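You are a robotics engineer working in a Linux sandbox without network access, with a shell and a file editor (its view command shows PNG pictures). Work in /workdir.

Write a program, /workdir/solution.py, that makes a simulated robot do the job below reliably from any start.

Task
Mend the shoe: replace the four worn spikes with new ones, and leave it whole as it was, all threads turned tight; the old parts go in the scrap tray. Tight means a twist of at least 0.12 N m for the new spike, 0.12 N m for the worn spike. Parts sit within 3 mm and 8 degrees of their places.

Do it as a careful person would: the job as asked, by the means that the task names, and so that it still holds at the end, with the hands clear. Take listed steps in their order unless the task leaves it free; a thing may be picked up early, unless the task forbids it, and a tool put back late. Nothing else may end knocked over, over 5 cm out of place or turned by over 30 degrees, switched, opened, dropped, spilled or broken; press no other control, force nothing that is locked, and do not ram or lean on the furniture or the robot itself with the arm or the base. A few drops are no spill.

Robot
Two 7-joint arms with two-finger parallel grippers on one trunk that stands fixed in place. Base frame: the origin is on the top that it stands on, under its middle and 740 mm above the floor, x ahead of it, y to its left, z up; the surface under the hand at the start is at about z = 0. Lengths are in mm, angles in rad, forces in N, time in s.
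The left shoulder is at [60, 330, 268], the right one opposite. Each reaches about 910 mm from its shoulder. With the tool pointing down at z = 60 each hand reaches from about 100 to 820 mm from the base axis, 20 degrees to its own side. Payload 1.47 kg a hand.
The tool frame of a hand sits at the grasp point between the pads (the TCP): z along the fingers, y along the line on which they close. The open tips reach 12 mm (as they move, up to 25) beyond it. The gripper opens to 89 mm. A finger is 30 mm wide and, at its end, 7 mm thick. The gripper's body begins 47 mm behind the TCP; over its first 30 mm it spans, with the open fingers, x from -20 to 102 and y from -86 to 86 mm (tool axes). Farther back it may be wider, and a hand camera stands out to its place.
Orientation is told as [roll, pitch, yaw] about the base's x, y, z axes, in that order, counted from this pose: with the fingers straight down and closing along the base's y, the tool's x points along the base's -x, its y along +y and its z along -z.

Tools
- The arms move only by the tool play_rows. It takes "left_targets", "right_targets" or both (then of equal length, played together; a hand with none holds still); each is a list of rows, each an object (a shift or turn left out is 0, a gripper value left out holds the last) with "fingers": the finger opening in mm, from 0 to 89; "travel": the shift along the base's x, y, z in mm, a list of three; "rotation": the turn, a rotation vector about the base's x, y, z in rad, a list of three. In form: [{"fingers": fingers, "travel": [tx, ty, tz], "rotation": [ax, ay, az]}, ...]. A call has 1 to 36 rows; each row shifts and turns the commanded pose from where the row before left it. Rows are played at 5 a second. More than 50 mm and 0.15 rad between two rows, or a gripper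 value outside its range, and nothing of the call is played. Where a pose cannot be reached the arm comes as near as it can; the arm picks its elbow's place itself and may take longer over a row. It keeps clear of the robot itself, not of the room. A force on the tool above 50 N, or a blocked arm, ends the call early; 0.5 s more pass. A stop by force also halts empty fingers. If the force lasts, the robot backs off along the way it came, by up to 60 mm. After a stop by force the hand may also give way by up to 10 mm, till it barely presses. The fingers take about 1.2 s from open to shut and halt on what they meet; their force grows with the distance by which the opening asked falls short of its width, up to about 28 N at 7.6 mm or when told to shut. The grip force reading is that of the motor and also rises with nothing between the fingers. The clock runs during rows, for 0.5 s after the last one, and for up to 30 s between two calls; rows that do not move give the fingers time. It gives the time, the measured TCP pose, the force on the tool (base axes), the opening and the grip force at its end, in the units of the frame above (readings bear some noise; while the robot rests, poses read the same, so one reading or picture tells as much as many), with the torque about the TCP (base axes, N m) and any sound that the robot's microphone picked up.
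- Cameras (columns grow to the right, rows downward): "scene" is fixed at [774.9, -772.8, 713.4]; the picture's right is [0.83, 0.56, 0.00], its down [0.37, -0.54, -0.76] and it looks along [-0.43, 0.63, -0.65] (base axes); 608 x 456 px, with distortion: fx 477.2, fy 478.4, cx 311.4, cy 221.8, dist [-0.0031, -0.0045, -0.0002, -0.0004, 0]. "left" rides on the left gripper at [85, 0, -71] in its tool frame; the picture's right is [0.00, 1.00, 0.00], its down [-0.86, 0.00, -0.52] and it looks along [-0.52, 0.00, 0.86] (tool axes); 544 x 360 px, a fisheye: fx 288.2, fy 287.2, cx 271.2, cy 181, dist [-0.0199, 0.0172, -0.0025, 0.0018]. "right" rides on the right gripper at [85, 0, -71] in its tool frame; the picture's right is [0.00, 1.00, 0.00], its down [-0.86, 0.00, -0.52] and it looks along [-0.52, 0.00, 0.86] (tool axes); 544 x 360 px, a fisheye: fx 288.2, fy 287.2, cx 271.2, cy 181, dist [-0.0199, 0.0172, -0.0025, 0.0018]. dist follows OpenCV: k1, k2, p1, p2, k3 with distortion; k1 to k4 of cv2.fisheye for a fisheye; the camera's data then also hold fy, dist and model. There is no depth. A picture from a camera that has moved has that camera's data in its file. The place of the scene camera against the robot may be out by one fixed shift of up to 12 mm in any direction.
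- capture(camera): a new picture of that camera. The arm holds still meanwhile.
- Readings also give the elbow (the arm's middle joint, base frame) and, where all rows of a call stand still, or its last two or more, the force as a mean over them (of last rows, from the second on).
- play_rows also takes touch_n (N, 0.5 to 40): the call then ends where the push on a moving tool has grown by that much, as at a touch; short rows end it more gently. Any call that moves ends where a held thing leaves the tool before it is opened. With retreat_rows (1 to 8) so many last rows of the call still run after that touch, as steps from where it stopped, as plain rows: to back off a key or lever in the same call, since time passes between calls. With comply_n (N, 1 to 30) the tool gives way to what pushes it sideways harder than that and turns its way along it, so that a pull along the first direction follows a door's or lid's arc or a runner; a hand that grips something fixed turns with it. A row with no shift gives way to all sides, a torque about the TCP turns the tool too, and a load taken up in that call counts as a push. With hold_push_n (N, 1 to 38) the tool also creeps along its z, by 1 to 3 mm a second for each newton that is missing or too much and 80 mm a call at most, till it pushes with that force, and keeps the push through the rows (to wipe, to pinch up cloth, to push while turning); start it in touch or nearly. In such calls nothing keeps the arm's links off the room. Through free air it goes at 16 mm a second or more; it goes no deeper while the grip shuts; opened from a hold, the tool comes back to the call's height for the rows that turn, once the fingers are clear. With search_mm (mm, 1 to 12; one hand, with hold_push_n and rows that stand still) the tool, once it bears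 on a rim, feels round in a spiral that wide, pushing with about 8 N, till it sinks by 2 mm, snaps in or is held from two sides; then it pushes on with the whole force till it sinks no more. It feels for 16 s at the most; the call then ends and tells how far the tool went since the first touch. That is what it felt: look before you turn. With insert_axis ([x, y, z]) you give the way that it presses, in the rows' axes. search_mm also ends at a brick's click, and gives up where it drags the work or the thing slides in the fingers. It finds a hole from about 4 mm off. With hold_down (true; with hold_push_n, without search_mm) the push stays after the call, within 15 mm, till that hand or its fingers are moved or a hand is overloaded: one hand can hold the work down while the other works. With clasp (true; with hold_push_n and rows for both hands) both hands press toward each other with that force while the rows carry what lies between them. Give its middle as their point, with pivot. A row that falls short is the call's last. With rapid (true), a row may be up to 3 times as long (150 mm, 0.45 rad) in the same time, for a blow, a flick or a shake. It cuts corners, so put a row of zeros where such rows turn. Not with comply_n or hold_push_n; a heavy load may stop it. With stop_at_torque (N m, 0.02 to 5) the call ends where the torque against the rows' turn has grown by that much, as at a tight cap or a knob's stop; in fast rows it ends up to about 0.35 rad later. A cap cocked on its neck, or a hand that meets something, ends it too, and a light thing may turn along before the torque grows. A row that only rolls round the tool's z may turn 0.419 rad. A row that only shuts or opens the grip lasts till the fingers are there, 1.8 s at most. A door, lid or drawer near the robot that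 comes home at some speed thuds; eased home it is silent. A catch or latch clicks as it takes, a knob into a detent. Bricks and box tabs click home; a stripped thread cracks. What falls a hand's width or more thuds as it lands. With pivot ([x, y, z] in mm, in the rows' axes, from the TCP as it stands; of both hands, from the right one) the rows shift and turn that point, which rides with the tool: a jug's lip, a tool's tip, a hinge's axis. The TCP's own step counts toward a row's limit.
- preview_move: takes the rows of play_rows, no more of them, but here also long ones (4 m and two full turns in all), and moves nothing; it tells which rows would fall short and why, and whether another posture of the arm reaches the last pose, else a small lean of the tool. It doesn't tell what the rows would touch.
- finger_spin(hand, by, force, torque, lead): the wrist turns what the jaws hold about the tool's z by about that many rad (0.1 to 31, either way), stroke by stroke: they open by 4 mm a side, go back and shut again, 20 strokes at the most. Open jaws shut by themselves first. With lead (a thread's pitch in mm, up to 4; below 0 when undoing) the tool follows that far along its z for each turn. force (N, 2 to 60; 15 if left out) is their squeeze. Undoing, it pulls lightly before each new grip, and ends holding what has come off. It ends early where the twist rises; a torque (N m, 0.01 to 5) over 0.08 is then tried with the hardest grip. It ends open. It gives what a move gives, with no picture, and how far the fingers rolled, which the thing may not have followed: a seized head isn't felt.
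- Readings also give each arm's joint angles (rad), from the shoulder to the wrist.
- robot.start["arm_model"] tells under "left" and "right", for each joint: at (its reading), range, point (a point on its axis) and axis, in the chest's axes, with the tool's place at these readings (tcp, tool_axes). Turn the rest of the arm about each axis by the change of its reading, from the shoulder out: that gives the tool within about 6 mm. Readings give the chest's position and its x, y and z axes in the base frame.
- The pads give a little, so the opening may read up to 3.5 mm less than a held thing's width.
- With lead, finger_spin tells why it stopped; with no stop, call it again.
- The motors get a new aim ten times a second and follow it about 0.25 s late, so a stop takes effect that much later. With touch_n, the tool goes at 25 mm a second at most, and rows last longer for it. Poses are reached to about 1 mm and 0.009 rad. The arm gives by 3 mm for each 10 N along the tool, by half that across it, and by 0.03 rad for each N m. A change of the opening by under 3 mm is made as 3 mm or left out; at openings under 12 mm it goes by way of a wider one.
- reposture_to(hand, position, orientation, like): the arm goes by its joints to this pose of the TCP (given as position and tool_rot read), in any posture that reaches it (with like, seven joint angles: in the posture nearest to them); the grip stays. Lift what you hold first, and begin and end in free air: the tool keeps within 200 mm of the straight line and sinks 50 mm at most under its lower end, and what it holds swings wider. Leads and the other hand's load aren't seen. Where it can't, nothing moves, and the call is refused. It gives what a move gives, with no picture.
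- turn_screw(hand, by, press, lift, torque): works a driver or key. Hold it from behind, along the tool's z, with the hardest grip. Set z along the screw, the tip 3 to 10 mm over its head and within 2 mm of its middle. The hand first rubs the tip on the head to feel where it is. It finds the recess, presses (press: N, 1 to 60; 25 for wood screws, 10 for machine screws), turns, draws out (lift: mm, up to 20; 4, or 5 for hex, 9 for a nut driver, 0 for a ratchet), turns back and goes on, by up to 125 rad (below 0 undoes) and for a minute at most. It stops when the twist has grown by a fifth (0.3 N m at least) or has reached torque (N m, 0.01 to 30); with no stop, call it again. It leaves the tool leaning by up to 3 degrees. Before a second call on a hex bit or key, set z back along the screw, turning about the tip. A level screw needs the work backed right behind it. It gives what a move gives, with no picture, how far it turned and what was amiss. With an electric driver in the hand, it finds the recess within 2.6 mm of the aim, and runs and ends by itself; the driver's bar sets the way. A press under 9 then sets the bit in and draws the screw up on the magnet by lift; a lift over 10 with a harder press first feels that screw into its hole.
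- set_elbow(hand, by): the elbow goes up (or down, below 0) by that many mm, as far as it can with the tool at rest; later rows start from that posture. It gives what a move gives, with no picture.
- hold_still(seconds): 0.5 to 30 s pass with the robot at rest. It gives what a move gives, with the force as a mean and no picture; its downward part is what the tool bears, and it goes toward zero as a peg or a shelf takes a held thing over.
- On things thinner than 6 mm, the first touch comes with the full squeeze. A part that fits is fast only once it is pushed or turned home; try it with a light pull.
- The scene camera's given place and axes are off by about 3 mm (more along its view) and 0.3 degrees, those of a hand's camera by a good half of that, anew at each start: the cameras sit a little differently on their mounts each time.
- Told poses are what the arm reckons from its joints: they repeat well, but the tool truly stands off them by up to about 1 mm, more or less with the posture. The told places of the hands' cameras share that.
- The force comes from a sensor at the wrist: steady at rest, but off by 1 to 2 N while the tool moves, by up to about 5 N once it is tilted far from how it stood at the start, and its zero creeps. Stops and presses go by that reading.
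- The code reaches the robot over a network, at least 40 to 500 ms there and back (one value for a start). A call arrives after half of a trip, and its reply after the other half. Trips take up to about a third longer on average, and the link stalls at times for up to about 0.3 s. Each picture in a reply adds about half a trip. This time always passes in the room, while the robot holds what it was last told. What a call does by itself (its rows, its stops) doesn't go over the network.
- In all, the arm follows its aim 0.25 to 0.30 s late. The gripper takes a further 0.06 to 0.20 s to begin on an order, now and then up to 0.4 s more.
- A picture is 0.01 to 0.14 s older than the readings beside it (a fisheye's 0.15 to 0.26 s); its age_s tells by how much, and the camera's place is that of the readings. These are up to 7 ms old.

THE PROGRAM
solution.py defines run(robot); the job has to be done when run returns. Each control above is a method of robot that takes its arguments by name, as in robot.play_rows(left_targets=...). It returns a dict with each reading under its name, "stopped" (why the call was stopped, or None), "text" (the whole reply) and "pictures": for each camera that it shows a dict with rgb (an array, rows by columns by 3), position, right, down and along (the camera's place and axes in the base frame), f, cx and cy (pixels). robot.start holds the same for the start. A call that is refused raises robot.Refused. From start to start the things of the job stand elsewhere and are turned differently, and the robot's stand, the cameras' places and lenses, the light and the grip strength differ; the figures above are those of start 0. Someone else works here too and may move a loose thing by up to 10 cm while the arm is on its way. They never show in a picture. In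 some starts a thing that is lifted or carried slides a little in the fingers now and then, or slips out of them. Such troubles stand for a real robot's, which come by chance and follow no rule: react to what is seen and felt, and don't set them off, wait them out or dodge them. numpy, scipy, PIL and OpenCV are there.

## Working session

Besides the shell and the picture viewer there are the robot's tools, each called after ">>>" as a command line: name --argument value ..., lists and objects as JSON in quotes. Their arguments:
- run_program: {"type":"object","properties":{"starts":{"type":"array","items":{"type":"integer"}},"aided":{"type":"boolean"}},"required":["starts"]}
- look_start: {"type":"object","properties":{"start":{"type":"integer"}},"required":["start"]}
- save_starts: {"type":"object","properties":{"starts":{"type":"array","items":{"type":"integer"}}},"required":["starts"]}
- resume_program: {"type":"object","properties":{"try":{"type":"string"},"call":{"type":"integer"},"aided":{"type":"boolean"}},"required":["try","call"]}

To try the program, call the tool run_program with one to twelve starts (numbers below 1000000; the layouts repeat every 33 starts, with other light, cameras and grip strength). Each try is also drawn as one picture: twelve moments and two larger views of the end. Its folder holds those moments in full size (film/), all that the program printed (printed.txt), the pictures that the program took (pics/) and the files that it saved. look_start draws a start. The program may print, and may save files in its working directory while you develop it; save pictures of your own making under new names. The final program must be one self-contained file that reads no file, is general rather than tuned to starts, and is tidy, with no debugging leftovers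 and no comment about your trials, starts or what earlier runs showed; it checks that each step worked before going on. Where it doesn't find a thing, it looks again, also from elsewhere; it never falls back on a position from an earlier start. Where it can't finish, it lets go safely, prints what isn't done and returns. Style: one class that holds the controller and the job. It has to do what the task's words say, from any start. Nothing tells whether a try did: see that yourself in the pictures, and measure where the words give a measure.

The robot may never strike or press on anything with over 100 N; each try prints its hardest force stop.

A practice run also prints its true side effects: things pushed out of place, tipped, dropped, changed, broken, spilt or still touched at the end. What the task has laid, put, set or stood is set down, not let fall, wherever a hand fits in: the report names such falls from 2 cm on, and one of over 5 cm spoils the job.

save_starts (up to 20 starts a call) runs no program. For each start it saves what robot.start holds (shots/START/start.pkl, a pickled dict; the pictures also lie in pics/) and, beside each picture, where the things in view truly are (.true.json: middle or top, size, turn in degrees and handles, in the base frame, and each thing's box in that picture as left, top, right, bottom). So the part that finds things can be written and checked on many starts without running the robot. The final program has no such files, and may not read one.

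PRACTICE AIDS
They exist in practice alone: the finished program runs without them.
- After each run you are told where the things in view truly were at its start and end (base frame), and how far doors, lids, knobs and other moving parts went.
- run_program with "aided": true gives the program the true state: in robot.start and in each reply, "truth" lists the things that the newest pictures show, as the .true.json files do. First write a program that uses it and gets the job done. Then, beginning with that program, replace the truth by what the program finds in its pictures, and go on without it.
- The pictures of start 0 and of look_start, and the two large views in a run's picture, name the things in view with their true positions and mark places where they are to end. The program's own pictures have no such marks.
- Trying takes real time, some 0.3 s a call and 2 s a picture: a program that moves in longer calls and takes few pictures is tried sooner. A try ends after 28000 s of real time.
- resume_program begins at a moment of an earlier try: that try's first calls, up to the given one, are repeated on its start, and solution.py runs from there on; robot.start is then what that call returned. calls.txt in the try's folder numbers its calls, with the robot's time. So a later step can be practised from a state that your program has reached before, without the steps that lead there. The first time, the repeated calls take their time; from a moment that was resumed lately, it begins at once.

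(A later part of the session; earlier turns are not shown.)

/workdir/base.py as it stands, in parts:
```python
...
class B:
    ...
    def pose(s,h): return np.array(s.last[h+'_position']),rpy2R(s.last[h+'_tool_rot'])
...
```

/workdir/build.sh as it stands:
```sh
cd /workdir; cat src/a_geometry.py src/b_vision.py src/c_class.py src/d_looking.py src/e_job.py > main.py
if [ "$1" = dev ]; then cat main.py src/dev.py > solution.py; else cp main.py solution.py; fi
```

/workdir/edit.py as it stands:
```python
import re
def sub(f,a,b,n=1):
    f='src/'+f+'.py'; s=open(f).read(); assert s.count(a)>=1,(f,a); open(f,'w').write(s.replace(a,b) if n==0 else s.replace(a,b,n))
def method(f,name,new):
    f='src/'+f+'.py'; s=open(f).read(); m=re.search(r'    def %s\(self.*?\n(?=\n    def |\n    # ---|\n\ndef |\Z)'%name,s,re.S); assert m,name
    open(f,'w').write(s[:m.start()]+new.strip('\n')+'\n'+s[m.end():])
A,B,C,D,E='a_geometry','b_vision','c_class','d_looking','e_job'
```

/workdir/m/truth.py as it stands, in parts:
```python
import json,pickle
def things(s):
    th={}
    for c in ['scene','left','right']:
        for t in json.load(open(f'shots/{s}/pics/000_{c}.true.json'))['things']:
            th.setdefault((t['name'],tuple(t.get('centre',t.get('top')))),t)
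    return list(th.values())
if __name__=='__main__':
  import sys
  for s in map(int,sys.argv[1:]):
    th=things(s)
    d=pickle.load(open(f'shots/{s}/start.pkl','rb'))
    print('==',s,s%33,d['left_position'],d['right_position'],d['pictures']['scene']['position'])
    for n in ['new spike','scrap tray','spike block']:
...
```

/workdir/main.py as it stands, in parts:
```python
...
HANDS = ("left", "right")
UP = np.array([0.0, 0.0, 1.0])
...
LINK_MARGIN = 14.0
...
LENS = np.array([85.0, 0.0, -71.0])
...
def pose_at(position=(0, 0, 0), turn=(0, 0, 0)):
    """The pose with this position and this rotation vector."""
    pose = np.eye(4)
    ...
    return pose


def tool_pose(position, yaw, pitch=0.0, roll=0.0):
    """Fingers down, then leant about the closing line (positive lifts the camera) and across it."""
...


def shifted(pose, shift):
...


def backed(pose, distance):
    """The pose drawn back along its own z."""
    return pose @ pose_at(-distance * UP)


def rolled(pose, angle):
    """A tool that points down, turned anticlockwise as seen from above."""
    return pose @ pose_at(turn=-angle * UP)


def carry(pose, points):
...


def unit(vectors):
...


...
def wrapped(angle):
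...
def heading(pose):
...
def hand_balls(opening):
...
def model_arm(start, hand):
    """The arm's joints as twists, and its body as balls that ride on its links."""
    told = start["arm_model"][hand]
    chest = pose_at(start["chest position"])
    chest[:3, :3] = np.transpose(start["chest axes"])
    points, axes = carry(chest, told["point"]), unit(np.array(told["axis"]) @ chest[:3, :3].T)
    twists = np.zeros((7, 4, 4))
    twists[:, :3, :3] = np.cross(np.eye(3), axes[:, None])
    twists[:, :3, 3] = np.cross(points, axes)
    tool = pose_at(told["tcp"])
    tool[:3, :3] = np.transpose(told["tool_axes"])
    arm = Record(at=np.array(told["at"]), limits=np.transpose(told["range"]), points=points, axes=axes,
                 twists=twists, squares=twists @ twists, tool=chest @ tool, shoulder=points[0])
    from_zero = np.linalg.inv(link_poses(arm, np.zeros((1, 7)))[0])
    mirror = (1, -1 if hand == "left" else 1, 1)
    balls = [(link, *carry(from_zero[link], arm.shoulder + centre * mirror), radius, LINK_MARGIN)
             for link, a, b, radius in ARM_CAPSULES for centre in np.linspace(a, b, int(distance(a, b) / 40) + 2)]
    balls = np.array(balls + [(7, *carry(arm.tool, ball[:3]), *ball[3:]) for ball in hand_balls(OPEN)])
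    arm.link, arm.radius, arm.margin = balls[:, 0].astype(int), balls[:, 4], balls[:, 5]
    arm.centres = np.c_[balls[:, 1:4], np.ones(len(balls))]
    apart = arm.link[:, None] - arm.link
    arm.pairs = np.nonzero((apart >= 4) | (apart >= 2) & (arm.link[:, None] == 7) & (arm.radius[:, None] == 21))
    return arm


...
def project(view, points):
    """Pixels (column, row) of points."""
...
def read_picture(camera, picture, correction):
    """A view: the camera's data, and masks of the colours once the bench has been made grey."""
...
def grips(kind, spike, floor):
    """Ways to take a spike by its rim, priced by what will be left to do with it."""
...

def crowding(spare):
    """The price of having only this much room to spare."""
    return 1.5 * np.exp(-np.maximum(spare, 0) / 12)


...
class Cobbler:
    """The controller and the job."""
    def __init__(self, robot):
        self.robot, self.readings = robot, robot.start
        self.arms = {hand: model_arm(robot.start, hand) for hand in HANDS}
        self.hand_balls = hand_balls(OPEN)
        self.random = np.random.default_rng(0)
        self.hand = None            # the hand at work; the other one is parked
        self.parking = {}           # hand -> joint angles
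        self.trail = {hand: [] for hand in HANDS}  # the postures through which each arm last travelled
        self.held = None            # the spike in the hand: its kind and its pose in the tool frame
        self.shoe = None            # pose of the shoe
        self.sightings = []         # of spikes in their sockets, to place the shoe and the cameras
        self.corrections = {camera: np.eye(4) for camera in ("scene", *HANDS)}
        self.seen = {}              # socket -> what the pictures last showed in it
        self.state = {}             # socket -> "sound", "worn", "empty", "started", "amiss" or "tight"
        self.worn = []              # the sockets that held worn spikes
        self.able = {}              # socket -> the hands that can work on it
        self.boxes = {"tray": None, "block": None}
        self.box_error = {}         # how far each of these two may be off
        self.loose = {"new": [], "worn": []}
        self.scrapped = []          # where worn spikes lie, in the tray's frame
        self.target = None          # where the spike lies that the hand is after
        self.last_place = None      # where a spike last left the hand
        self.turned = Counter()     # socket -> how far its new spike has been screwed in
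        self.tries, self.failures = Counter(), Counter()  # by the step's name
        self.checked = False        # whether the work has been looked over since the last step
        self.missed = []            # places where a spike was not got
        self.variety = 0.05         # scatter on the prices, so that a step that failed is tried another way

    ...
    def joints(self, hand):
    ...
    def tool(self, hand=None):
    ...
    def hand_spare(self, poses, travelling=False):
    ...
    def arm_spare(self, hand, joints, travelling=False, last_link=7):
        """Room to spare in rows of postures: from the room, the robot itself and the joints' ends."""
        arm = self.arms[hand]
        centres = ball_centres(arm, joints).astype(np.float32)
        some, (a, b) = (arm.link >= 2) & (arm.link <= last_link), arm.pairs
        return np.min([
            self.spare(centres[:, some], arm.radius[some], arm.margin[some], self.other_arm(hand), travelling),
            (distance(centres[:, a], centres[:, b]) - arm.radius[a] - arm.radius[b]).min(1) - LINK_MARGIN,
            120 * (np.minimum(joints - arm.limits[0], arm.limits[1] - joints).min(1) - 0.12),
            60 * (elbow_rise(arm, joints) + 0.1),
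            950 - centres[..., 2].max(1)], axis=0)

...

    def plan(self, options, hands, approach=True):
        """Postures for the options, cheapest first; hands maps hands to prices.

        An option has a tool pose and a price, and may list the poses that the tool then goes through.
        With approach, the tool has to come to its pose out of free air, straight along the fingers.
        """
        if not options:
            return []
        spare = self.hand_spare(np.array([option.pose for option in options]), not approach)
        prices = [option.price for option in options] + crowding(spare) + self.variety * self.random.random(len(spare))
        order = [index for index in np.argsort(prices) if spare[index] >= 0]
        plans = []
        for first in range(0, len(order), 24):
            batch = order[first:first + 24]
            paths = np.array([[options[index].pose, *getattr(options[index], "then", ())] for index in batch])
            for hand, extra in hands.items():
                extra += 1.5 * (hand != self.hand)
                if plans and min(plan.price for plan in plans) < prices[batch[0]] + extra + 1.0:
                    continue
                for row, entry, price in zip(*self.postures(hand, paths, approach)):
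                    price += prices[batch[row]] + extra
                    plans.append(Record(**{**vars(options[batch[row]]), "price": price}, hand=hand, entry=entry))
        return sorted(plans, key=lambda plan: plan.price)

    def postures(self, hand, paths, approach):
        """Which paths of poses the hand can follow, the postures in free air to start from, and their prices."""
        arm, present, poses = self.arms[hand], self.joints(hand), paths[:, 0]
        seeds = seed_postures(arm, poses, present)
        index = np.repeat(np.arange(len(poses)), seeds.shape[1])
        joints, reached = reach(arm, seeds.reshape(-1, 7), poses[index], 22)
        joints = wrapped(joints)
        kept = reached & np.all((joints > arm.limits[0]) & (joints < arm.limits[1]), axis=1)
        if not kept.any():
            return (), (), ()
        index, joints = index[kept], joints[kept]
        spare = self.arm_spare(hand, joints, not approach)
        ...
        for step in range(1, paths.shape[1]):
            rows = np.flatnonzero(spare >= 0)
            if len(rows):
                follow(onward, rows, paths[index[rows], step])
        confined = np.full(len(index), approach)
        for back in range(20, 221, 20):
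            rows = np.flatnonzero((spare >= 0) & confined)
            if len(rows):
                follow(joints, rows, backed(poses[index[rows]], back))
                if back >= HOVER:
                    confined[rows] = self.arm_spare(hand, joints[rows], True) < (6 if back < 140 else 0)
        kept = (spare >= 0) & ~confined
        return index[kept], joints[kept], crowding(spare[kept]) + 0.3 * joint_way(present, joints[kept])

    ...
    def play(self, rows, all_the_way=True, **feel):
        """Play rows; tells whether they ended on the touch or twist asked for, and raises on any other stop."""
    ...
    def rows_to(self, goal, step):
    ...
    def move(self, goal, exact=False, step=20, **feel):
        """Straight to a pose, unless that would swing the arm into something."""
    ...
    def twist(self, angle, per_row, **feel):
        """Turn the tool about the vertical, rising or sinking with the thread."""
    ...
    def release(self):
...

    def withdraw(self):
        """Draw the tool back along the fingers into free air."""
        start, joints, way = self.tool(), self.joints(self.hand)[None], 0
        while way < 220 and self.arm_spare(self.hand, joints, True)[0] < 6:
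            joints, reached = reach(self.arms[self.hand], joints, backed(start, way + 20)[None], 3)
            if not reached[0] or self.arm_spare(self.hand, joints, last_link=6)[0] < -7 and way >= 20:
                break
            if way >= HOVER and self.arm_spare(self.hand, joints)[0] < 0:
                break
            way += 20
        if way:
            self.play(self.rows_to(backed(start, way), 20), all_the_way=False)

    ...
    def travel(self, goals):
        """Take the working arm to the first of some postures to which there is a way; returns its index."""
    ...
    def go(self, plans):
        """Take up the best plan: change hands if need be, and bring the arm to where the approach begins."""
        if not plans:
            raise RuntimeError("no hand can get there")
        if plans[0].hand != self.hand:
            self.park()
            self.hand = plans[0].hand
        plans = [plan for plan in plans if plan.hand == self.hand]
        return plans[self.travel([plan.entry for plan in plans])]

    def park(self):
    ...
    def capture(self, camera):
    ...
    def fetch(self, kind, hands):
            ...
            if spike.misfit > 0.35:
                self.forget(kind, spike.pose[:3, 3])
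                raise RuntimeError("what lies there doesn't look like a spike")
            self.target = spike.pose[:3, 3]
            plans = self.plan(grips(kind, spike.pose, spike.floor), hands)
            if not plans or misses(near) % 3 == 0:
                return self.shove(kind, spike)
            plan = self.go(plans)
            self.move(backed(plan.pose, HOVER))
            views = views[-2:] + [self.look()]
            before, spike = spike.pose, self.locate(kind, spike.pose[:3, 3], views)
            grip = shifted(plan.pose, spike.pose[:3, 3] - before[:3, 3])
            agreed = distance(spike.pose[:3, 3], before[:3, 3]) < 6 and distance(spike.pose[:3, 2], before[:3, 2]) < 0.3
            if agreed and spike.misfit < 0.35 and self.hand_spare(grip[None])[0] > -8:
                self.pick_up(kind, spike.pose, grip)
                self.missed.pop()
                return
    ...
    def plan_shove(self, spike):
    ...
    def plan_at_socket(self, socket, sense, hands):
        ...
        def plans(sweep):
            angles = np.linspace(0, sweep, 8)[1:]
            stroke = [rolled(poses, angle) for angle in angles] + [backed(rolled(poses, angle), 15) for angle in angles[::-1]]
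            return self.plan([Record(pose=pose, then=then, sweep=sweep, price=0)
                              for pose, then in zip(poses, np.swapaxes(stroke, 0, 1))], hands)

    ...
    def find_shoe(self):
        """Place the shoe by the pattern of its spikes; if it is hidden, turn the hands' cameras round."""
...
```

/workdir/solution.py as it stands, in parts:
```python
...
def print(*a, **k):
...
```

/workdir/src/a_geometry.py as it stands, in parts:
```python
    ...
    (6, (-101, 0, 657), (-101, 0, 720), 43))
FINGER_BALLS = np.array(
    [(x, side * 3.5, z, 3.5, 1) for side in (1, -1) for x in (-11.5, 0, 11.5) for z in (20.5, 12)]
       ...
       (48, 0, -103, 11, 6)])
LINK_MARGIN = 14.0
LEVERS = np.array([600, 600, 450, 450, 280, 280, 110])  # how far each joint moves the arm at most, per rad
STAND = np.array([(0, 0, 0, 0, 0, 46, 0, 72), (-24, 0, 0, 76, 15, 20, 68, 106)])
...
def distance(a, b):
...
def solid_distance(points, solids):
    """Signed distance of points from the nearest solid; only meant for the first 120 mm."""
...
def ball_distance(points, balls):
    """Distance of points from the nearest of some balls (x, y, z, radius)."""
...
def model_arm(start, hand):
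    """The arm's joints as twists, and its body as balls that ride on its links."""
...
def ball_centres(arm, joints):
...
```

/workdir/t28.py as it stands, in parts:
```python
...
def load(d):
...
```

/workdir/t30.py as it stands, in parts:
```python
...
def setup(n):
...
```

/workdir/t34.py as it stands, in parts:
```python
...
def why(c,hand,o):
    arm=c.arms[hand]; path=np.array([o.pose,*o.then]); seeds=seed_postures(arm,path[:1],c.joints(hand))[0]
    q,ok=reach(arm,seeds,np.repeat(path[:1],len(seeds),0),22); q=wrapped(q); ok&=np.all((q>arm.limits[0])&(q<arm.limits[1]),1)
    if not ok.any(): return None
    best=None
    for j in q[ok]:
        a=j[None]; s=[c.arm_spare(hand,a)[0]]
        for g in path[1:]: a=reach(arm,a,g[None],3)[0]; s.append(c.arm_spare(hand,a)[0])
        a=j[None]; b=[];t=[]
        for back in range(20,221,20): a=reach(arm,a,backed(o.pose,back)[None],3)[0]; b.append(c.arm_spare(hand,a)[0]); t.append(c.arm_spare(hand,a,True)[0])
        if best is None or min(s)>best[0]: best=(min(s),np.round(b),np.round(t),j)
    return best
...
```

View /workdir/v/a.png

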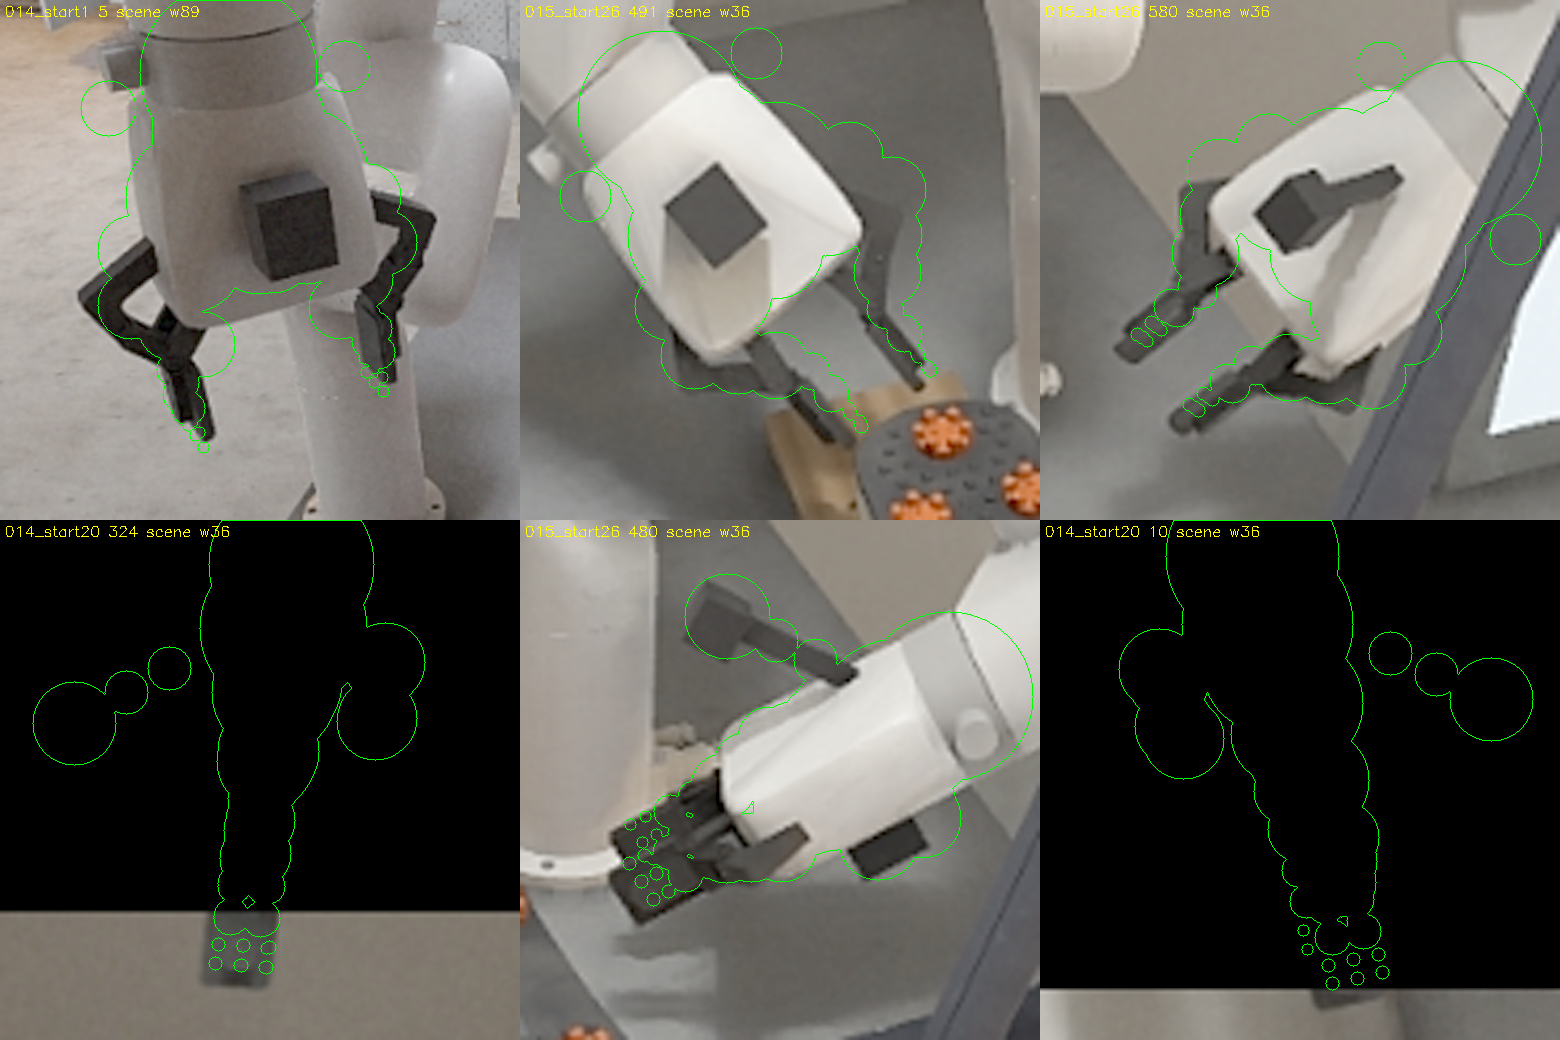

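```bash
cd /workdir && cat > e9.py <<'EOF'
import pickle
def run(robot):
    c=Cobbler(robot); c.find_shoe(); out=[]
    c.hand='right'; c.release()
    c.hand='left'; c.move(tool_pose((400,60,400),0.0))
    target=carry(c.tool(),(0,0,-70))
    c.hand='right'; opts=[]
    for yaw,pitch in product(np.arange(24)*np.pi/12,(-0.95,-1.03)):
        t=tool_pose((0,0,0),yaw,pitch); way=t[:3,:3]@(-0.515,0,0.857)
        if abs(way[2])>.2: t=tool_pose((0,0,0),yaw,-pitch); way=t[:3,:3]@(-0.515,0,0.857)
        for far in (260,300): opts.append(Record(pose=shifted(t,target-far*way-t[:3,:3]@LENS),price=far/50))
    c.go(c.plan(opts,{'right':0},approach=False))
    eye=carry(c.tool(),LENS); a=np.arctan2(*(eye-target)[1::-1]); print(eye,target,a)
    c.hand='left'
    for turn,ws in ((0,(36,24,0)),(np.pi/2,(36,)),(np.pi,(0,))):
        c.twist(wrapped(a+turn-heading(c.tool())),0.3)
        for w in ws:
            c.play([{'fingers':w}]); time.sleep(.5)
            out.append((c.tool(),w,robot.capture(camera='right')['pictures']['right']))
    pickle.dump(out,open('hand.pkl','wb'))
EOF
cat main.py e9.py > solution.py
```

```text
(no output)
```

>>> run_program --starts '[0]' --aided true

```text
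start 0: the program ran to its end; ended at 23 s after 16 calls; force stops 0; side effects: none; picture: runs/016_start0/film.png
truly, at the start (base frame, mm): new spike middle [659.0, -372.0, 7.0], turned 9.0 degrees; new spike middle [342.0, -323.0, 7.0], turned -84.0 degrees; new spike middle [344.0, -179.0, 141.0], turned -45.0 degrees; new spike middle [342.0, -255.0, 141.0], turned -45.0 degrees; new spike middle [435.0, -494.0, 7.0], turned -92.0 degrees; new spike middle [416.0, -322.0, 141.0], turned -45.0 degrees; new spike middle [452.0, -286.0, 141.0], turned -45.0 degrees; new spike middle [462.0, -214.0, 7.0], turned -110.0 degrees; worn spike middle [290.0, -168.0, 140.0], turned -45.0 degrees; worn spike middle [303.0, -221.0, 140.0], turned -45.0 degrees; worn spike middle [382.0, -215.0, 140.0], turned -45.0 degrees; worn spike middle [470.0, -339.0, 140.0], turned -45.0 degrees; scrap top [191.0, -64.0, 4.0], turned -45.0 degrees; spike block middle [562.0, -435.0, 8.0], turned -45.0 degrees; scrap tray middle [191.0, -64.0, 15.0], turned -45.0 degrees
truly, at the end (base frame, mm): new spike middle [659.0, -372.0, 7.0], turned 9.0 degrees; new spike middle [342.0, -323.0, 7.0], turned -84.0 degrees; new spike middle [344.0, -179.0, 141.0], turned -45.0 degrees; new spike middle [342.0, -255.0, 141.0], turned -45.0 degrees; new spike middle [435.0, -494.0, 7.0], turned -92.0 degrees; new spike middle [416.0, -322.0, 141.0], turned -45.0 degrees; new spike middle [452.0, -286.0, 141.0], turned -45.0 degrees; new spike middle [462.0, -214.0, 7.0], turned -110.0 degrees; worn spike middle [290.0, -168.0, 140.0], turned -45.0 degrees; worn spike middle [303.0, -221.0, 140.0], turned -45.0 degrees; worn spike middle [382.0, -215.0, 140.0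], turned -45.0 degrees; worn spike middle [470.0, -339.0, 140.0], turned -45.0 degrees; scrap top [191.0, -64.0, 4.0], turned -45.0 degrees
[ 331.58171665 -189.85178263  490.86606005] [399.3         60.63999991 469.99986   ] -1.8348262780106555
```

```bash
cd /workdir && cat > t36.py <<'EOF'
import pickle
from main import *
ims=[]
for T,w,p in pickle.load(open('runs/016_start0/hand.pkl','rb')):
    v=read_picture('right',p,np.eye(4)); e=carry(np.linalg.inv(T),v.pose[:3,3]); front=abs(e[0])>abs(e[1]); S=2.2
    u,z=np.meshgrid((np.arange(520)-260)/S,np.arange(520)/S-200)
    P=np.dstack([0*u,u,z] if front else [u,0*u,z]); px=project(v,carry(T,P)).astype(np.float32)
    a=cv2.remap(p['rgb'][...,::-1],px[...,0],px[...,1],cv2.INTER_CUBIC); a=np.clip((a/255.)**.7*255,0,255).astype(np.uint8)
    m=np.zeros((520,520),np.uint8); W=unit(P-e)
    for b in hand_balls(w):
        d=b[:3]-e; m[np.linalg.norm(np.cross(W,d),axis=-1)<b[3]]=1
    cv2.drawContours(a,cv2.findContours(m,cv2.RETR_LIST,cv2.CHAIN_APPROX_NONE)[0],-1,(0,255,0),1)
    for x in range(-100,101,20):
        for zz in range(-180,31,20): cv2.circle(a,(int(260+x*S),int((zz+200)*S)),2 if x==0 or zz==0 else 1,(0,0,255),-1)
    cv2.putText(a,'w%d eye %s'%(w,e.round()),(4,16),0,.5,(0,255,255),1); ims.append(a)
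ims.append(0*a); cv2.imwrite('v/a.png',np.vstack([np.hstack(ims[:3]),np.hstack(ims[3:])]))
EOF
python t36.py
```

```text
(no output)
```

View /workdir/v/a.png

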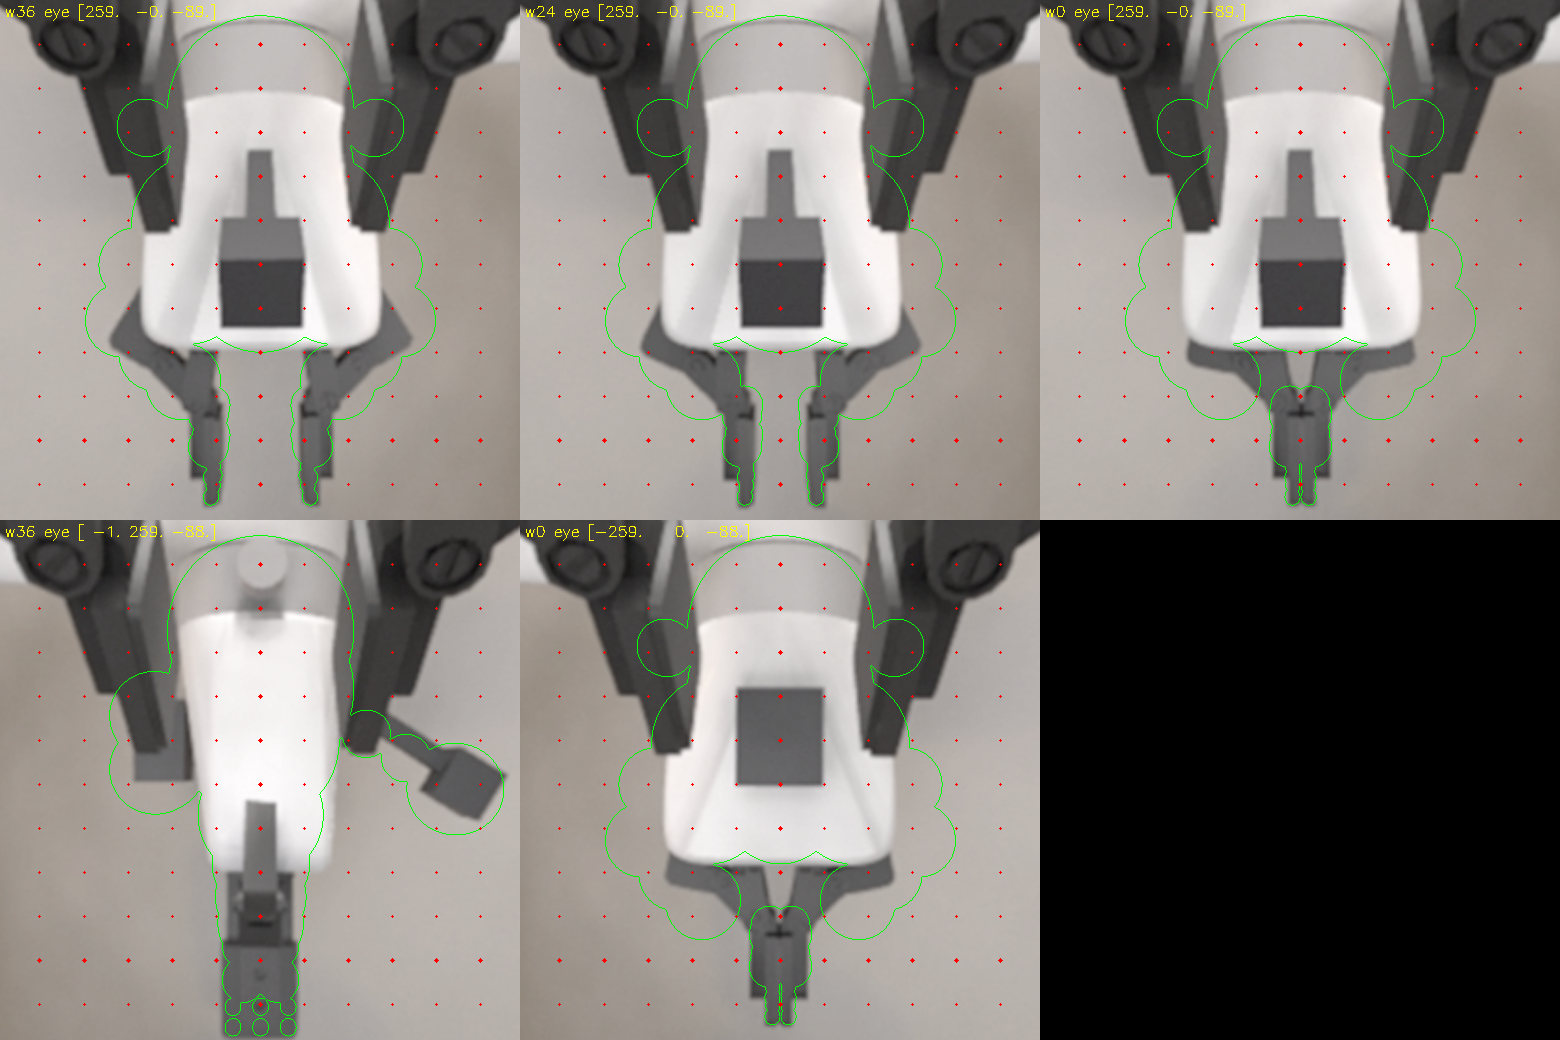

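```bash
cd /workdir && python - <<'EOF'
from edit import *
s=open('src/'+A+'.py').read()
a=s.index('FINGER_BALLS = '); b=s.index('LINK_MARGIN =')
s=s[:a]+'''FINGER_BALLS = np.array([(x, side * y, z, radius, margin) for side in (1, -1) for xs, y, z, radius, margin in (
    ((-11.5, 0, 11.5), 3.5, 20.5, 3.5, 1), ((-11.5, 0, 11.5), 5, 9, 5, 2), ((-7, 7), 5, -5, 9, 3),
    ((0,), 12, -25, 16, 6), ((0,), 28, -38, 12, 6), ((0,), 41, -44, 11, 6)) for x in xs])
GRIPPER_BALLS = np.array([(x, y, z, radius, 6) for x, ys, z, radius in (
    (-10, (-22, 0, 22), -56, 12), (18, (-22, 0, 22), -56, 12), (2, (-35, 35), -60, 17), (3, (-25, 25), -82, 27),
    (2, (-14, 14), -108, 31), (0, (0,), -135, 37), (0, (0,), -162, 37), (0, (-46, 46), -160, 12),
    (-38, (0,), -92, 19), (-38, (0,), -108, 19), (87, (0,), -80, 21), (66, (0,), -93, 10), (48, (0,), -104, 10))
    for y in ys])
'''+s[b:]
open('src/'+A+'.py','w').write(s)
EOF
sh build.sh dev; python t36.py; python t22.py runs/014_* runs/015_* | grep -v refused | cut -c1-330
cat >> t33.py <<'EOF'
    own=np.c_[C,arm.radius][arm.link==0]; d=ball_distance(C,own)-arm.radius; d[arm.link<5]=999; i=d.argmin(); print('    own %.0f'%d[i],arm.link[i],arm.radius[i],C[i],r[2][h+'_grip_width'],'short' in r[2]['text'])
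    d=solid_distance(C,STAND)-arm.radius; i=d.argmin(); print('    stand %.0f'%d[i],arm.link[i],arm.radius[i],C[i])
EOF
python t33.py 015_start26 429 447 471 407 | grep -v -E "mast|other"; python t33.py 015_start22 557
```

```text
reposture_to mast ['15_start7 364: 17 L4 r42', '4_start20 322: 19 L7 r11', '14_start0 353: 30 L7 r21', '4_start22 11: 35 L7 r11', '14_start1 3: 37 L7 r11', '5_start25 412: 38 L7 r3']
reposture_to stand ['14_start1 46: 24 L7 r11', '14_start1 54: 25 L7 r11', '5_start22 461: 26 L7 r3', '5_start22 460: 26 L7 r3', '5_start26 427: 26 L7 r3', '5_start22 537: 28 L7 r3']
reposture_to other ['5_start22 492: 12 L5 r42', '5_start22 537: 12 L5 r42', '5_start22 429: 12 L5 r42', '5_start22 471: 13 L5 r42', '5_start22 407: 14 L5 r42', '5_start22 450: 14 L5 r42']
reposture_to own ['5_start26 576: 35 L7 r3', '5_start26 577: 35 L7 r3', '5_start26 402: 42 L7 r11', '5_start26 440: 42 L7 r3', '5_start26 441: 42 L7 r3', '5_start26 303: 43 L7 r11']
play_rows mast ['15_start7 363: 17 L4 r42', '5_start22 554: 25 L4 r42', '5_start22 555: 25 L4 r42', '5_start22 556: 25 L4 r42', '5_start22 557: 26 L4 r42!', '5_start22 558: 26 L4 r42']
play_rows stand ['5_start13 150: 22 L7 r11', '5_start13 151: 22 L7 r11', '14_start1 334: 23 L7 r11', '14_start1 335: 23 L7 r11', '14_start1 336: 23 L7 r11', '14_start1 51: 23 L7 r11']
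play_rows other ['5_start22 491: 12 L5 r42', '5_start22 490: 12 L5 r42', '5_start22 536: 12 L5 r42', '5_start22 428: 12 L5 r42', '5_start22 535: 13 L5 r42', '5_start22 470: 13 L5 r42']
play_rows own ['5_start26 175: 16 L7 r11', '5_start26 408: 22 L7 r11', '5_start26 309: 23 L7 r11', '5_start26 308: 23 L7 r11', '5_start26 407: 23 L7 r11', '5_start26 502: 24 L7 r11']
429 right [ 1.3 -1.9  2.1  2.8  1.1  1.8  1.8] [2.508, 0.581, 1.012, 1.288, -0.023, 1.288, -1.588] {'travel': [15.508804999983875, -3.6511537560883767, -9.304985292537227], 'rotation': [0.000709627746976132, -0.0009700930920315507, 0.001164705239952033]}
    own 27 7 11.0 [  52.6 -244.8   60.4] 0.0 True
    stand 68 1 52.0 [  69.4 -332.8  267.9]
447 right [ 1.2 -1.9  2.   2.8  1.   1.8  1.8] [2.508, 0.581, 1.012, 1.288, -0.023, 1.288, -1.588] {'travel': [15.475647695776791, -3.5894586008019282, -9.330973232119442], 'rotation': [0.0004936667458910042, 0.00016258746836628253, 0.0011231784068014602]}
    own 29 7 11.0 [  43.7 -243.3   66.3] 0.0 True
    stand 68 1 52.0 [  69.3 -333.2  267.9]
471 right [ 1.3 -1.9  2.   2.8  1.1  1.8  1.8] [2.508, 0.581, 1.012, 1.288, -0.023, 1.288, -1.588] {'travel': [15.367016116662336, -3.695434399898488, -9.33535357381654], 'rotation': [0.0013611993128348988, 0.0002540012301944267, 0.0002829448366138192]}
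    own 27 7 11.0 [  50.4 -244.5   62. ] 0.0 True
    stand 68 1 52.0 [  69.4 -332.8  267.9]
407 right [ 1.6  0.1  0.5  3.  -0.7  1.2  2.8] [2.508, 0.581, 1.012, 1.288, -0.021, 1.288, -1.588] {'travel': [0, 0, -1.5]}
    own 23 7 11.0 [  88.9 -252.9   76.2] 0.0 False
    stand 68 1 52.0 [  69.9 -329.9  267.9]
557 left [ 1.6  0.6  0.3  1.5 -0.4  1.7  1.4] [2.494, 0.176, 0.897, 1.723, -0.014, 1.251, -0.403] {'travel': [-5.650576745014868, -5.395391599037718, 10.804559672633966], 'rotation': [0.0, 0.0, 0.0]}
    mast 26 L 4 r 42.0 [ -5.4 -39.1 481.8] to [-82.6   0.  462.   21. ] 
    other 15 L 7 r 21.0 [  59.  -241.8  232.6] to [  66.1 -322.1  268.2   52. ] 1
    own 412 7 3.5 [  28.3 -132.4  146.9] 36.0 True
    stand 68 1 52.0 [ 70.1 329.6 268.2]
```

View /workdir/v/a.png

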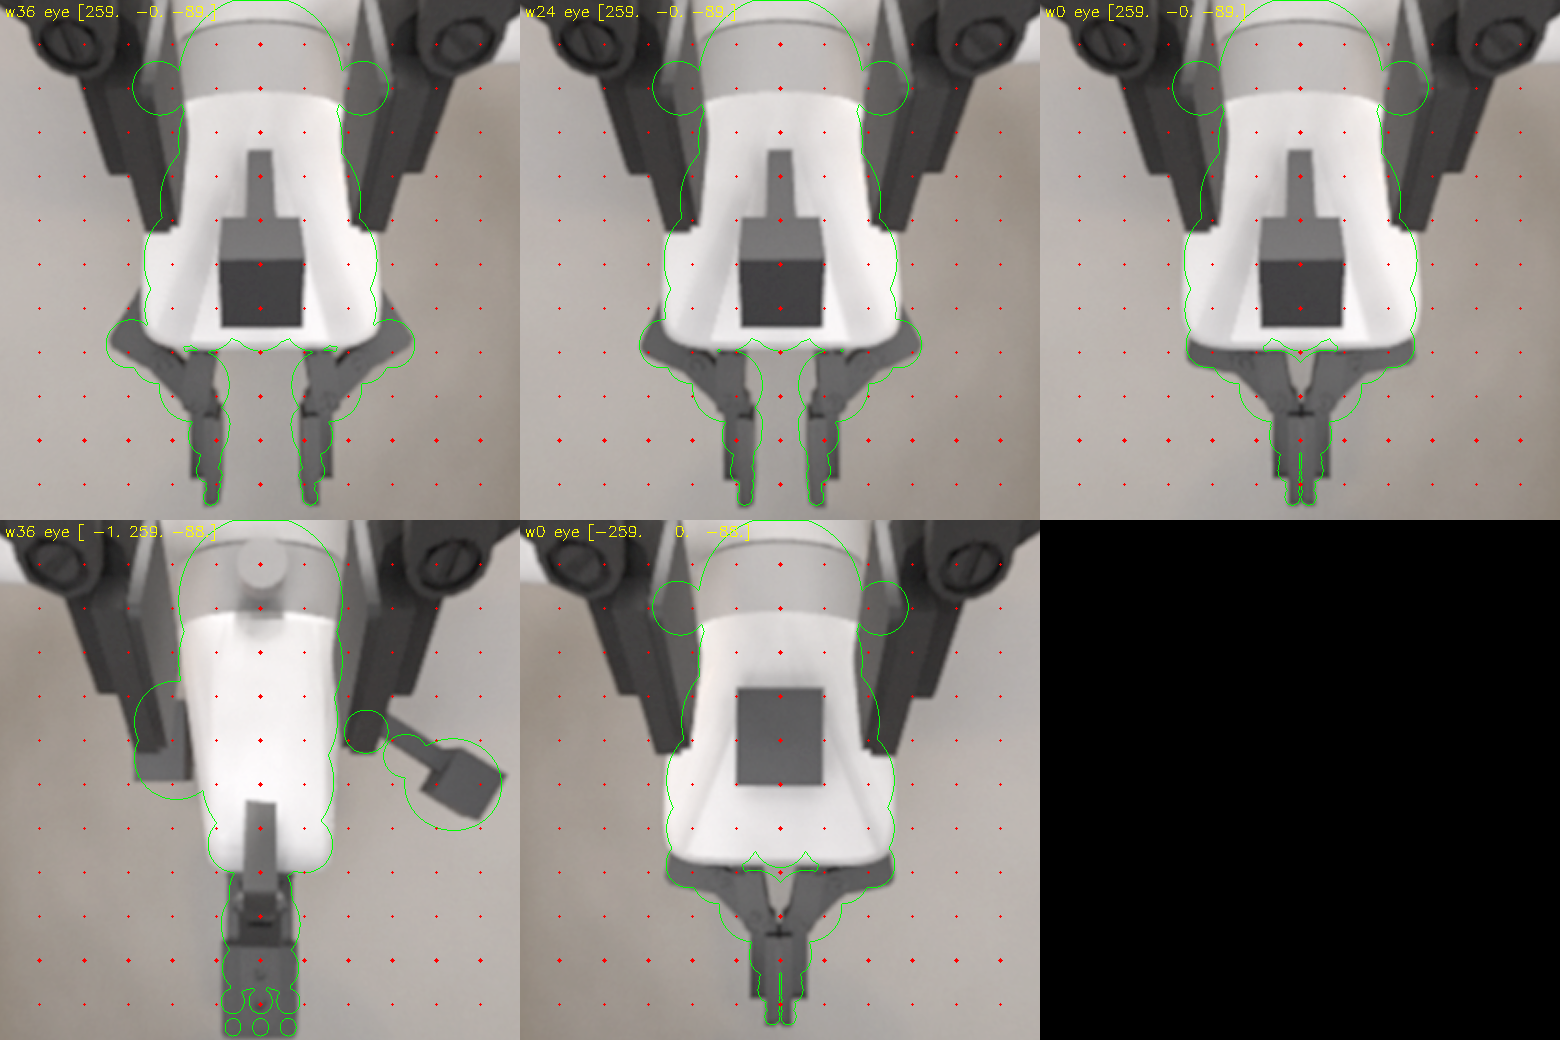

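```bash
cd /workdir && cat > t37.py <<'EOF'
from t28 import *
import glob
np.set_printoptions(precision=1,suppress=True,linewidth=200)
def pairs(arm,q):
    C=ball_centres(arm,q); D=distance(C[:,:,None],C[:,None])-arm.radius[:,None]-arm.radius
    return {(a,b):D[:,arm.link==a][:,:,arm.link==b].min((1,2)) for a in range(8) for b in range(a+2,8)}
R=load('runs/015_start26'); arm=model_arm(R[0],'right'); print(arm.limits)
bad=pairs(arm,np.array([R[k][2]['right_joint angles'] for k in (429,447,471)]))
Q=[]
for d in sorted(glob.glob('runs/01[45]_*')):
    for r in load(d)[1:]:
        if r[0] in('play_rows','reposture_to') and 'short' not in r[2]['text'] and not (d.endswith('26') and r[2]['right_joint angles'][1]<-1.7): Q.append(r[2]['right_joint angles'])
good=pairs(arm,np.array(Q))
for k in bad:
    if bad[k].min()<70 or good[k].min()<30: print(k,bad[k],'least elsewhere %.0f'%good[k].min())
print(np.array(Q).min(0),np.array(Q).max(0))
EOF
python t37.py; grep -n -E "^(42[5-9]|430) " runs/015_start26/log.txt | cut -c1-260
```

```text
[[-3.1 -2.  -3.1 -0.1 -3.1 -1.7 -3.1]
 [ 3.1  2.1  3.1  3.2  3.1  3.1  3.1]]
(0, 2) [35.  37.  34.6] least elsewhere 42
(0, 7) [27.  29.1 27.4] least elsewhere 16
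(1, 5) [46.2 51.3 45.9] least elsewhere 22
(1, 7) [45.9 45.7 45.1] least elsewhere 30
(2, 4) [30.  29.5 29.1] least elsewhere 11
(2, 5) [1.3 4.1 0.6] least elsewhere 8
(2, 6) [66.2 67.4 65.3] least elsewhere 43
(4, 6) [67.6 67.6 67.6] least elsewhere 62
(5, 7) [47.7 47.7 47.7] least elsewhere 30
[-2.6 -1.7 -2.5  0.4 -1.7  0.2 -2.9] [2.8 1.5 2.7 3.  2.1 2.8 2.8]
566:425 travel><genexpr>>swing r   t 801.6 p [41.4, -195.7, 273.5] r [0.208, -0.313, -2.03] F [0.1, -0.2, 0.1] Tz 0.01 w 36.0 q [1.464, -0.904, 0.166, 2.574, 0.072, 1.834, 0.403] 
567:426 travel><genexpr>>swing r   t 804.5 p [-172.0, -80.1, 161.4] r [-0.712, 0.641, 2.992] F [-0.2, 0.0, 0.4] Tz 0.03 w 36.0 q [1.243, -1.276, 1.515, 2.513, 0.419, 1.052, 2.147] 
568:427 travel><genexpr>>swing r   t 806.0 p [70.6, -190.8, 77.6] r [-0.45, 0.97, 2.376] F [0.0, 0.2, 0.3] Tz 0.01 w 36.0 q [1.03, -1.34, 1.773, 2.806, 0.639, 1.459, 2.124] 
569:428 fetch>drag_out r 1x{'fingers': 0}  t 807.5 p [69.6, -190.5, 77.7] r [-0.45, 0.97, 2.376] F [0.1, 0.1, 0.1] Tz 0.03 w 0.0  
570:429 fetch>drag_out>move r 3x{'travel': [15.51, -3.65, -9.3]}  t 809.5 p [110.8, -200.6, 53.2] r [-0.463, 0.973, 2.372] F [-0.1, 0.1, 0.3] Tz 0.02 w 0.0  ["right hand out of reach, approached as far as the arm can: row 3 (row 3: the arm would meet the robot
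571:430 fetch>drag_out>withdraw r 2x{'travel': [-8.42, 1.94, 5.04]}  t 810.6 p [94.2, -196.3, 63.6] r [-0.463, 0.971, 2.374] F [0.3, 0.1, 0.1] Tz 0.01 w 0.0  
```

```bash
cd /workdir && cat > ed6.py <<'EOF'
from edit import *
sub(A,'''    arm.pairs = np.nonzero((apart >= 4) | (apart >= 2) & (arm.link[:, None] == 7) & (arm.radius[:, None] == 21))
''','''    arm.pairs = np.nonzero((apart >= 3) | (apart >= 2) & (arm.link[:, None] == 7) & (arm.radius[:, None] == 21))
    arm.limits[:, 1] = np.clip(arm.limits[:, 1], -1.85, 1.85)  # farther down, the upper arm nears its own post
''')
sub(C,'''(distance(centres[:, a], centres[:, b]) - arm.radius[a] - arm.radius[b]).min(1) - LINK_MARGIN,''',
'''(distance(centres[:, a], centres[:, b]) - arm.radius[a] - arm.radius[b] - 8 - 8 * (arm.link[a] == 7)).min(1),''')
sub(A,'''def rolled(pose, angle):''','''def drawn_back(poses, distance, upward):
    """Poses drawn back along the fingers or, where upward holds, straight up."""
    poses = np.array(poses)
    poses[..., :3, 3] += distance * np.where(np.asarray(upward)[..., None], UP, -poses[..., :3, 2])
    return poses


def rolled(pose, angle):''')
sub(A,'''def backed(pose, distance):
    """The pose drawn back along its own z."""
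    return pose @ pose_at(-distance * UP)


''','')
method(C,'plan','''
    def plan(self, options, hands, approach=True):
        """Postures for the options, cheapest first; hands maps hands to prices.

        An option has a tool pose and a price, and may list the poses that the tool then goes through.
        With approach, the tool has to come to its pose out of free air, along the fingers or from above.
        """
        if not options:
            return []
        spare = self.hand_spare(np.array([option.pose for option in options]), not approach)
        extras = crowding(spare) + self.variety * self.random.random(len(spare))
        options = [amended(option, upward=upward, price=option.price + extra + 0.3 * upward)
                   for option, room, extra in zip(options, spare, extras) if room >= 0
                   for upward in (False, True) if not upward or approach and option.pose[2, 2] > -0.95]
        options.sort(key=lambda option: option.price)
        plans = []
        for first in range(0, len(options), 24):
            batch = options[first:first + 24]
            for hand, extra in hands.items():
                extra += 1.5 * (hand != self.hand)
                if not plans or min(plan.price for plan in plans) > batch[0].price + extra + 1.0:
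                    plans += [amended(batch[row], hand=hand, entry=entry, price=batch[row].price + extra + price)
                              for row, entry, price in zip(*self.postures(hand, batch, approach))]
        return sorted(plans, key=lambda plan: plan.price)
''')
sub(C,'''    def postures(self, hand, paths, approach):
        """Which paths of poses the hand can follow, the postures in free air to start from, and their prices."""
        arm, present, poses = self.arms[hand], self.joints(hand), paths[:, 0]
''','''    def postures(self, hand, options, approach):
        """Indices of the options that suit the hand, the postures in free air to start from, and their prices."""
        arm, present = self.arms[hand], self.joints(hand)
        paths = np.array([[option.pose, *getattr(option, "then", ())] for option in options])
        poses, upward = paths[:, 0], np.array([option.upward for option in options])
''')
sub(C,'backed(poses[index[rows]], back))','drawn_back(poses[index[rows]], back, upward[index[rows]]))')
sub(C,'''        """Draw the tool back along the fingers into free air."""''','''        """Draw the tool back into free air, the way it came."""''')
sub(C,'backed(start, way + 20)[None]','self.backed(start, way + 20)[None]')
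sub(C,'self.rows_to(backed(start, way), 20)','self.rows_to(self.backed(start, way), 20)')
sub(C,'''    def withdraw(self):''','''    def backed(self, pose, distance):
        return drawn_back(pose, distance, self.upward)

    def withdraw(self):''')
sub(C,'''        return plans[self.travel([plan.entry for plan in plans])]
''','''        plan = plans[self.travel([plan.entry for plan in plans])]
        self.upward = plan.upward
        return plan
''')
sub(C,'''        self.held = None            # the spike''','''        self.upward = False         # whether the tool comes from straight above, or else along the fingers
        self.held = None            # the spike''')
sub(B,'''def crowding(spare):''','''def amended(record, **changes):
    return Record(**{**vars(record), **changes})


def crowding(spare):''')
sub(E,'self.move(backed(','self.move(self.backed(',0)
sub(E,'''[backed(rolled(poses, angle), 15) for angle in angles[::-1]]''','''[shifted(rolled(poses, angle), 15 * UP) for angle in angles[::-1]]''')
EOF
python ed6.py && sh build.sh dev && grep -n "backed(" main.py | grep -v self.backed; sed -i 's/backed(o.pose,back)/drawn_back(o.pose,back,False)/' t34.py
cat > t38.py <<'EOF'
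from t30 import *
for n in map(int,sys.argv[1:]):
    m,c,x=setup(n); hd=heading(m.shoe); c.target=x.pose[:3,3]; spike=Record(pose=x.pose,floor=0.)
    for nm,f in (('grip',lambda:c.plan(grips('new',x.pose,0.),dict.fromkeys(HANDS,0))),('shove',lambda:c.plan_shove(spike))):
        t=time.time(); P=f(); print(n,nm,'plans',len(P),'%.1fs'%(time.time()-t))
        for o in P[:3]:
            z=-o.pose[:3,2]; print('   ',o.hand,'lean %.0f to %.0f'%(np.degrees(np.arccos(z[2])),np.degrees(wrapped(np.arctan2(z[1],z[0])-hd))),'yaw %.0f'%np.degrees(wrapped(heading(o.pose)-np.pi-hd)),'up' if o.upward else '',
              'way %.0f %.0f'%(np.degrees(wrapped(np.arctan2(o.way[1],o.way[0])-hd)),np.linalg.norm(o.way)) if nm=='shove' else '','price %.1f'%o.price,'hand %.0f'%c.hand_spare(o.pose[None])[0],o.entry)
EOF
OMP_NUM_THREADS=1 python t38.py 22 26 13 7
```

```text
847:    def backed(self, pose, distance):
22 grip plans 0 0.0s
22 shove plans 12 3.8s
    left lean 35 to -35 yaw 85 up way -0 50 price 10.4 hand 4 [ 1.59  0.15  0.03  2.   -0.31  1.53 -1.42]
    left lean 35 to -35 yaw 85 up way -0 50 price 10.4 hand 4 [ 1.23  0.17  0.41  2.   -0.36  1.55 -1.38]
    left lean 35 to -35 yaw 85 up way -0 50 price 10.5 hand 4 [ 1.01  0.19  0.65  1.99 -0.39  1.56 -1.34]
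26 grip plans 0 0.0s
26 shove plans 15 3.0s
    left lean 57 to -105 yaw -105  way -105 50 price 9.8 hand -55 [-2.13 -0.8  -2.16  2.   -1.62  1.61  2.51]
    left lean 57 to -105 yaw -105  way -105 50 price 10.8 hand -35 [-2.25 -1.04 -1.89  1.99 -1.78  1.9   2.49]
    left lean 57 to -90 yaw -90  way -105 50 price 10.9 hand -75 [-0.3  -1.16  1.93  1.71  0.09  1.13  1.76]
13 grip plans 0 0.0s
13 shove plans 134 2.2s
    left lean 57 to 105 yaw 105  way 120 50 price 9.0 hand -84 [ 1.3   1.54 -1.54  1.87  1.13  2.46  2.64]
    left lean 57 to 105 yaw 105  way 120 50 price 9.0 hand -76 [ 1.29  1.54 -1.54  1.86  1.13  2.46  2.64]
    left lean 57 to 105 yaw 105  way 120 50 price 9.1 hand -84 [ 2.26 -1.16 -1.88  2.01 -0.38  1.57 -2.1 ]
7 grip plans 53 0.2s
    right lean 20 to 13 yaw 13   price 9.2 hand 2 [ 1.49 -0.2  -0.21  2.69 -0.53  0.82  2.25]
    right lean 20 to 13 yaw 13   price 9.2 hand 2 [ 1.46 -0.2  -0.18  2.7  -0.52  0.81  2.24]
    right lean 20 to 13 yaw 13   price 9.3 hand 2 [ 1.02 -0.21  0.27  2.71 -0.41  0.78  2.16]
7 shove plans 103 2.7s
    right lean 20 to -75 yaw 105  way -90 50 price 3.9 hand 12 [ 1.88 -0.07 -0.85  2.46 -0.07  1.08  0.03]
    right lean 20 to -75 yaw 105  way -90 50 price 3.9 hand 12 [ 1.02 -0.05  0.    2.46 -0.01  1.08 -0.02]
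    right lean 20 to -75 yaw 105  way -90 50 price 3.9 hand 12 [ 2.   -0.08 -0.98  2.46 -0.08  1.08  0.05]
```

```bash
cd /workdir && (OMP_NUM_THREADS=1 python mock.py 13 26 > o1.txt 2>&1 & OMP_NUM_THREADS=1 python mock.py 22 25; wait; cat o1.txt) | uniq -c
```

```text
      1 22 OK  sim 744s calls 391 pics 44 minclear 7.5 falls [] cpu 55s
      1 25 OK  sim 754s calls 388 pics 48 minclear 6.1 falls [] cpu 61s
      1        That failed: there is no free way for the arm.
      1 13 OK  sim 696s calls 362 pics 39 minclear 8.6 falls [] cpu 51s
      1 26 OK  sim 826s calls 429 pics 50 minclear 3.0 falls [] cpu 107s
      1        That failed: there is no free way for the arm.
      1          [close] 3.0 left ['play', 'move', 'put_down', 'scrap', 'attempt'] L 7 r 11.0 [222.  96.  95.] [ 1.64 -0.76 -1.21  3.01 -0.61  0.73  1.64]
```

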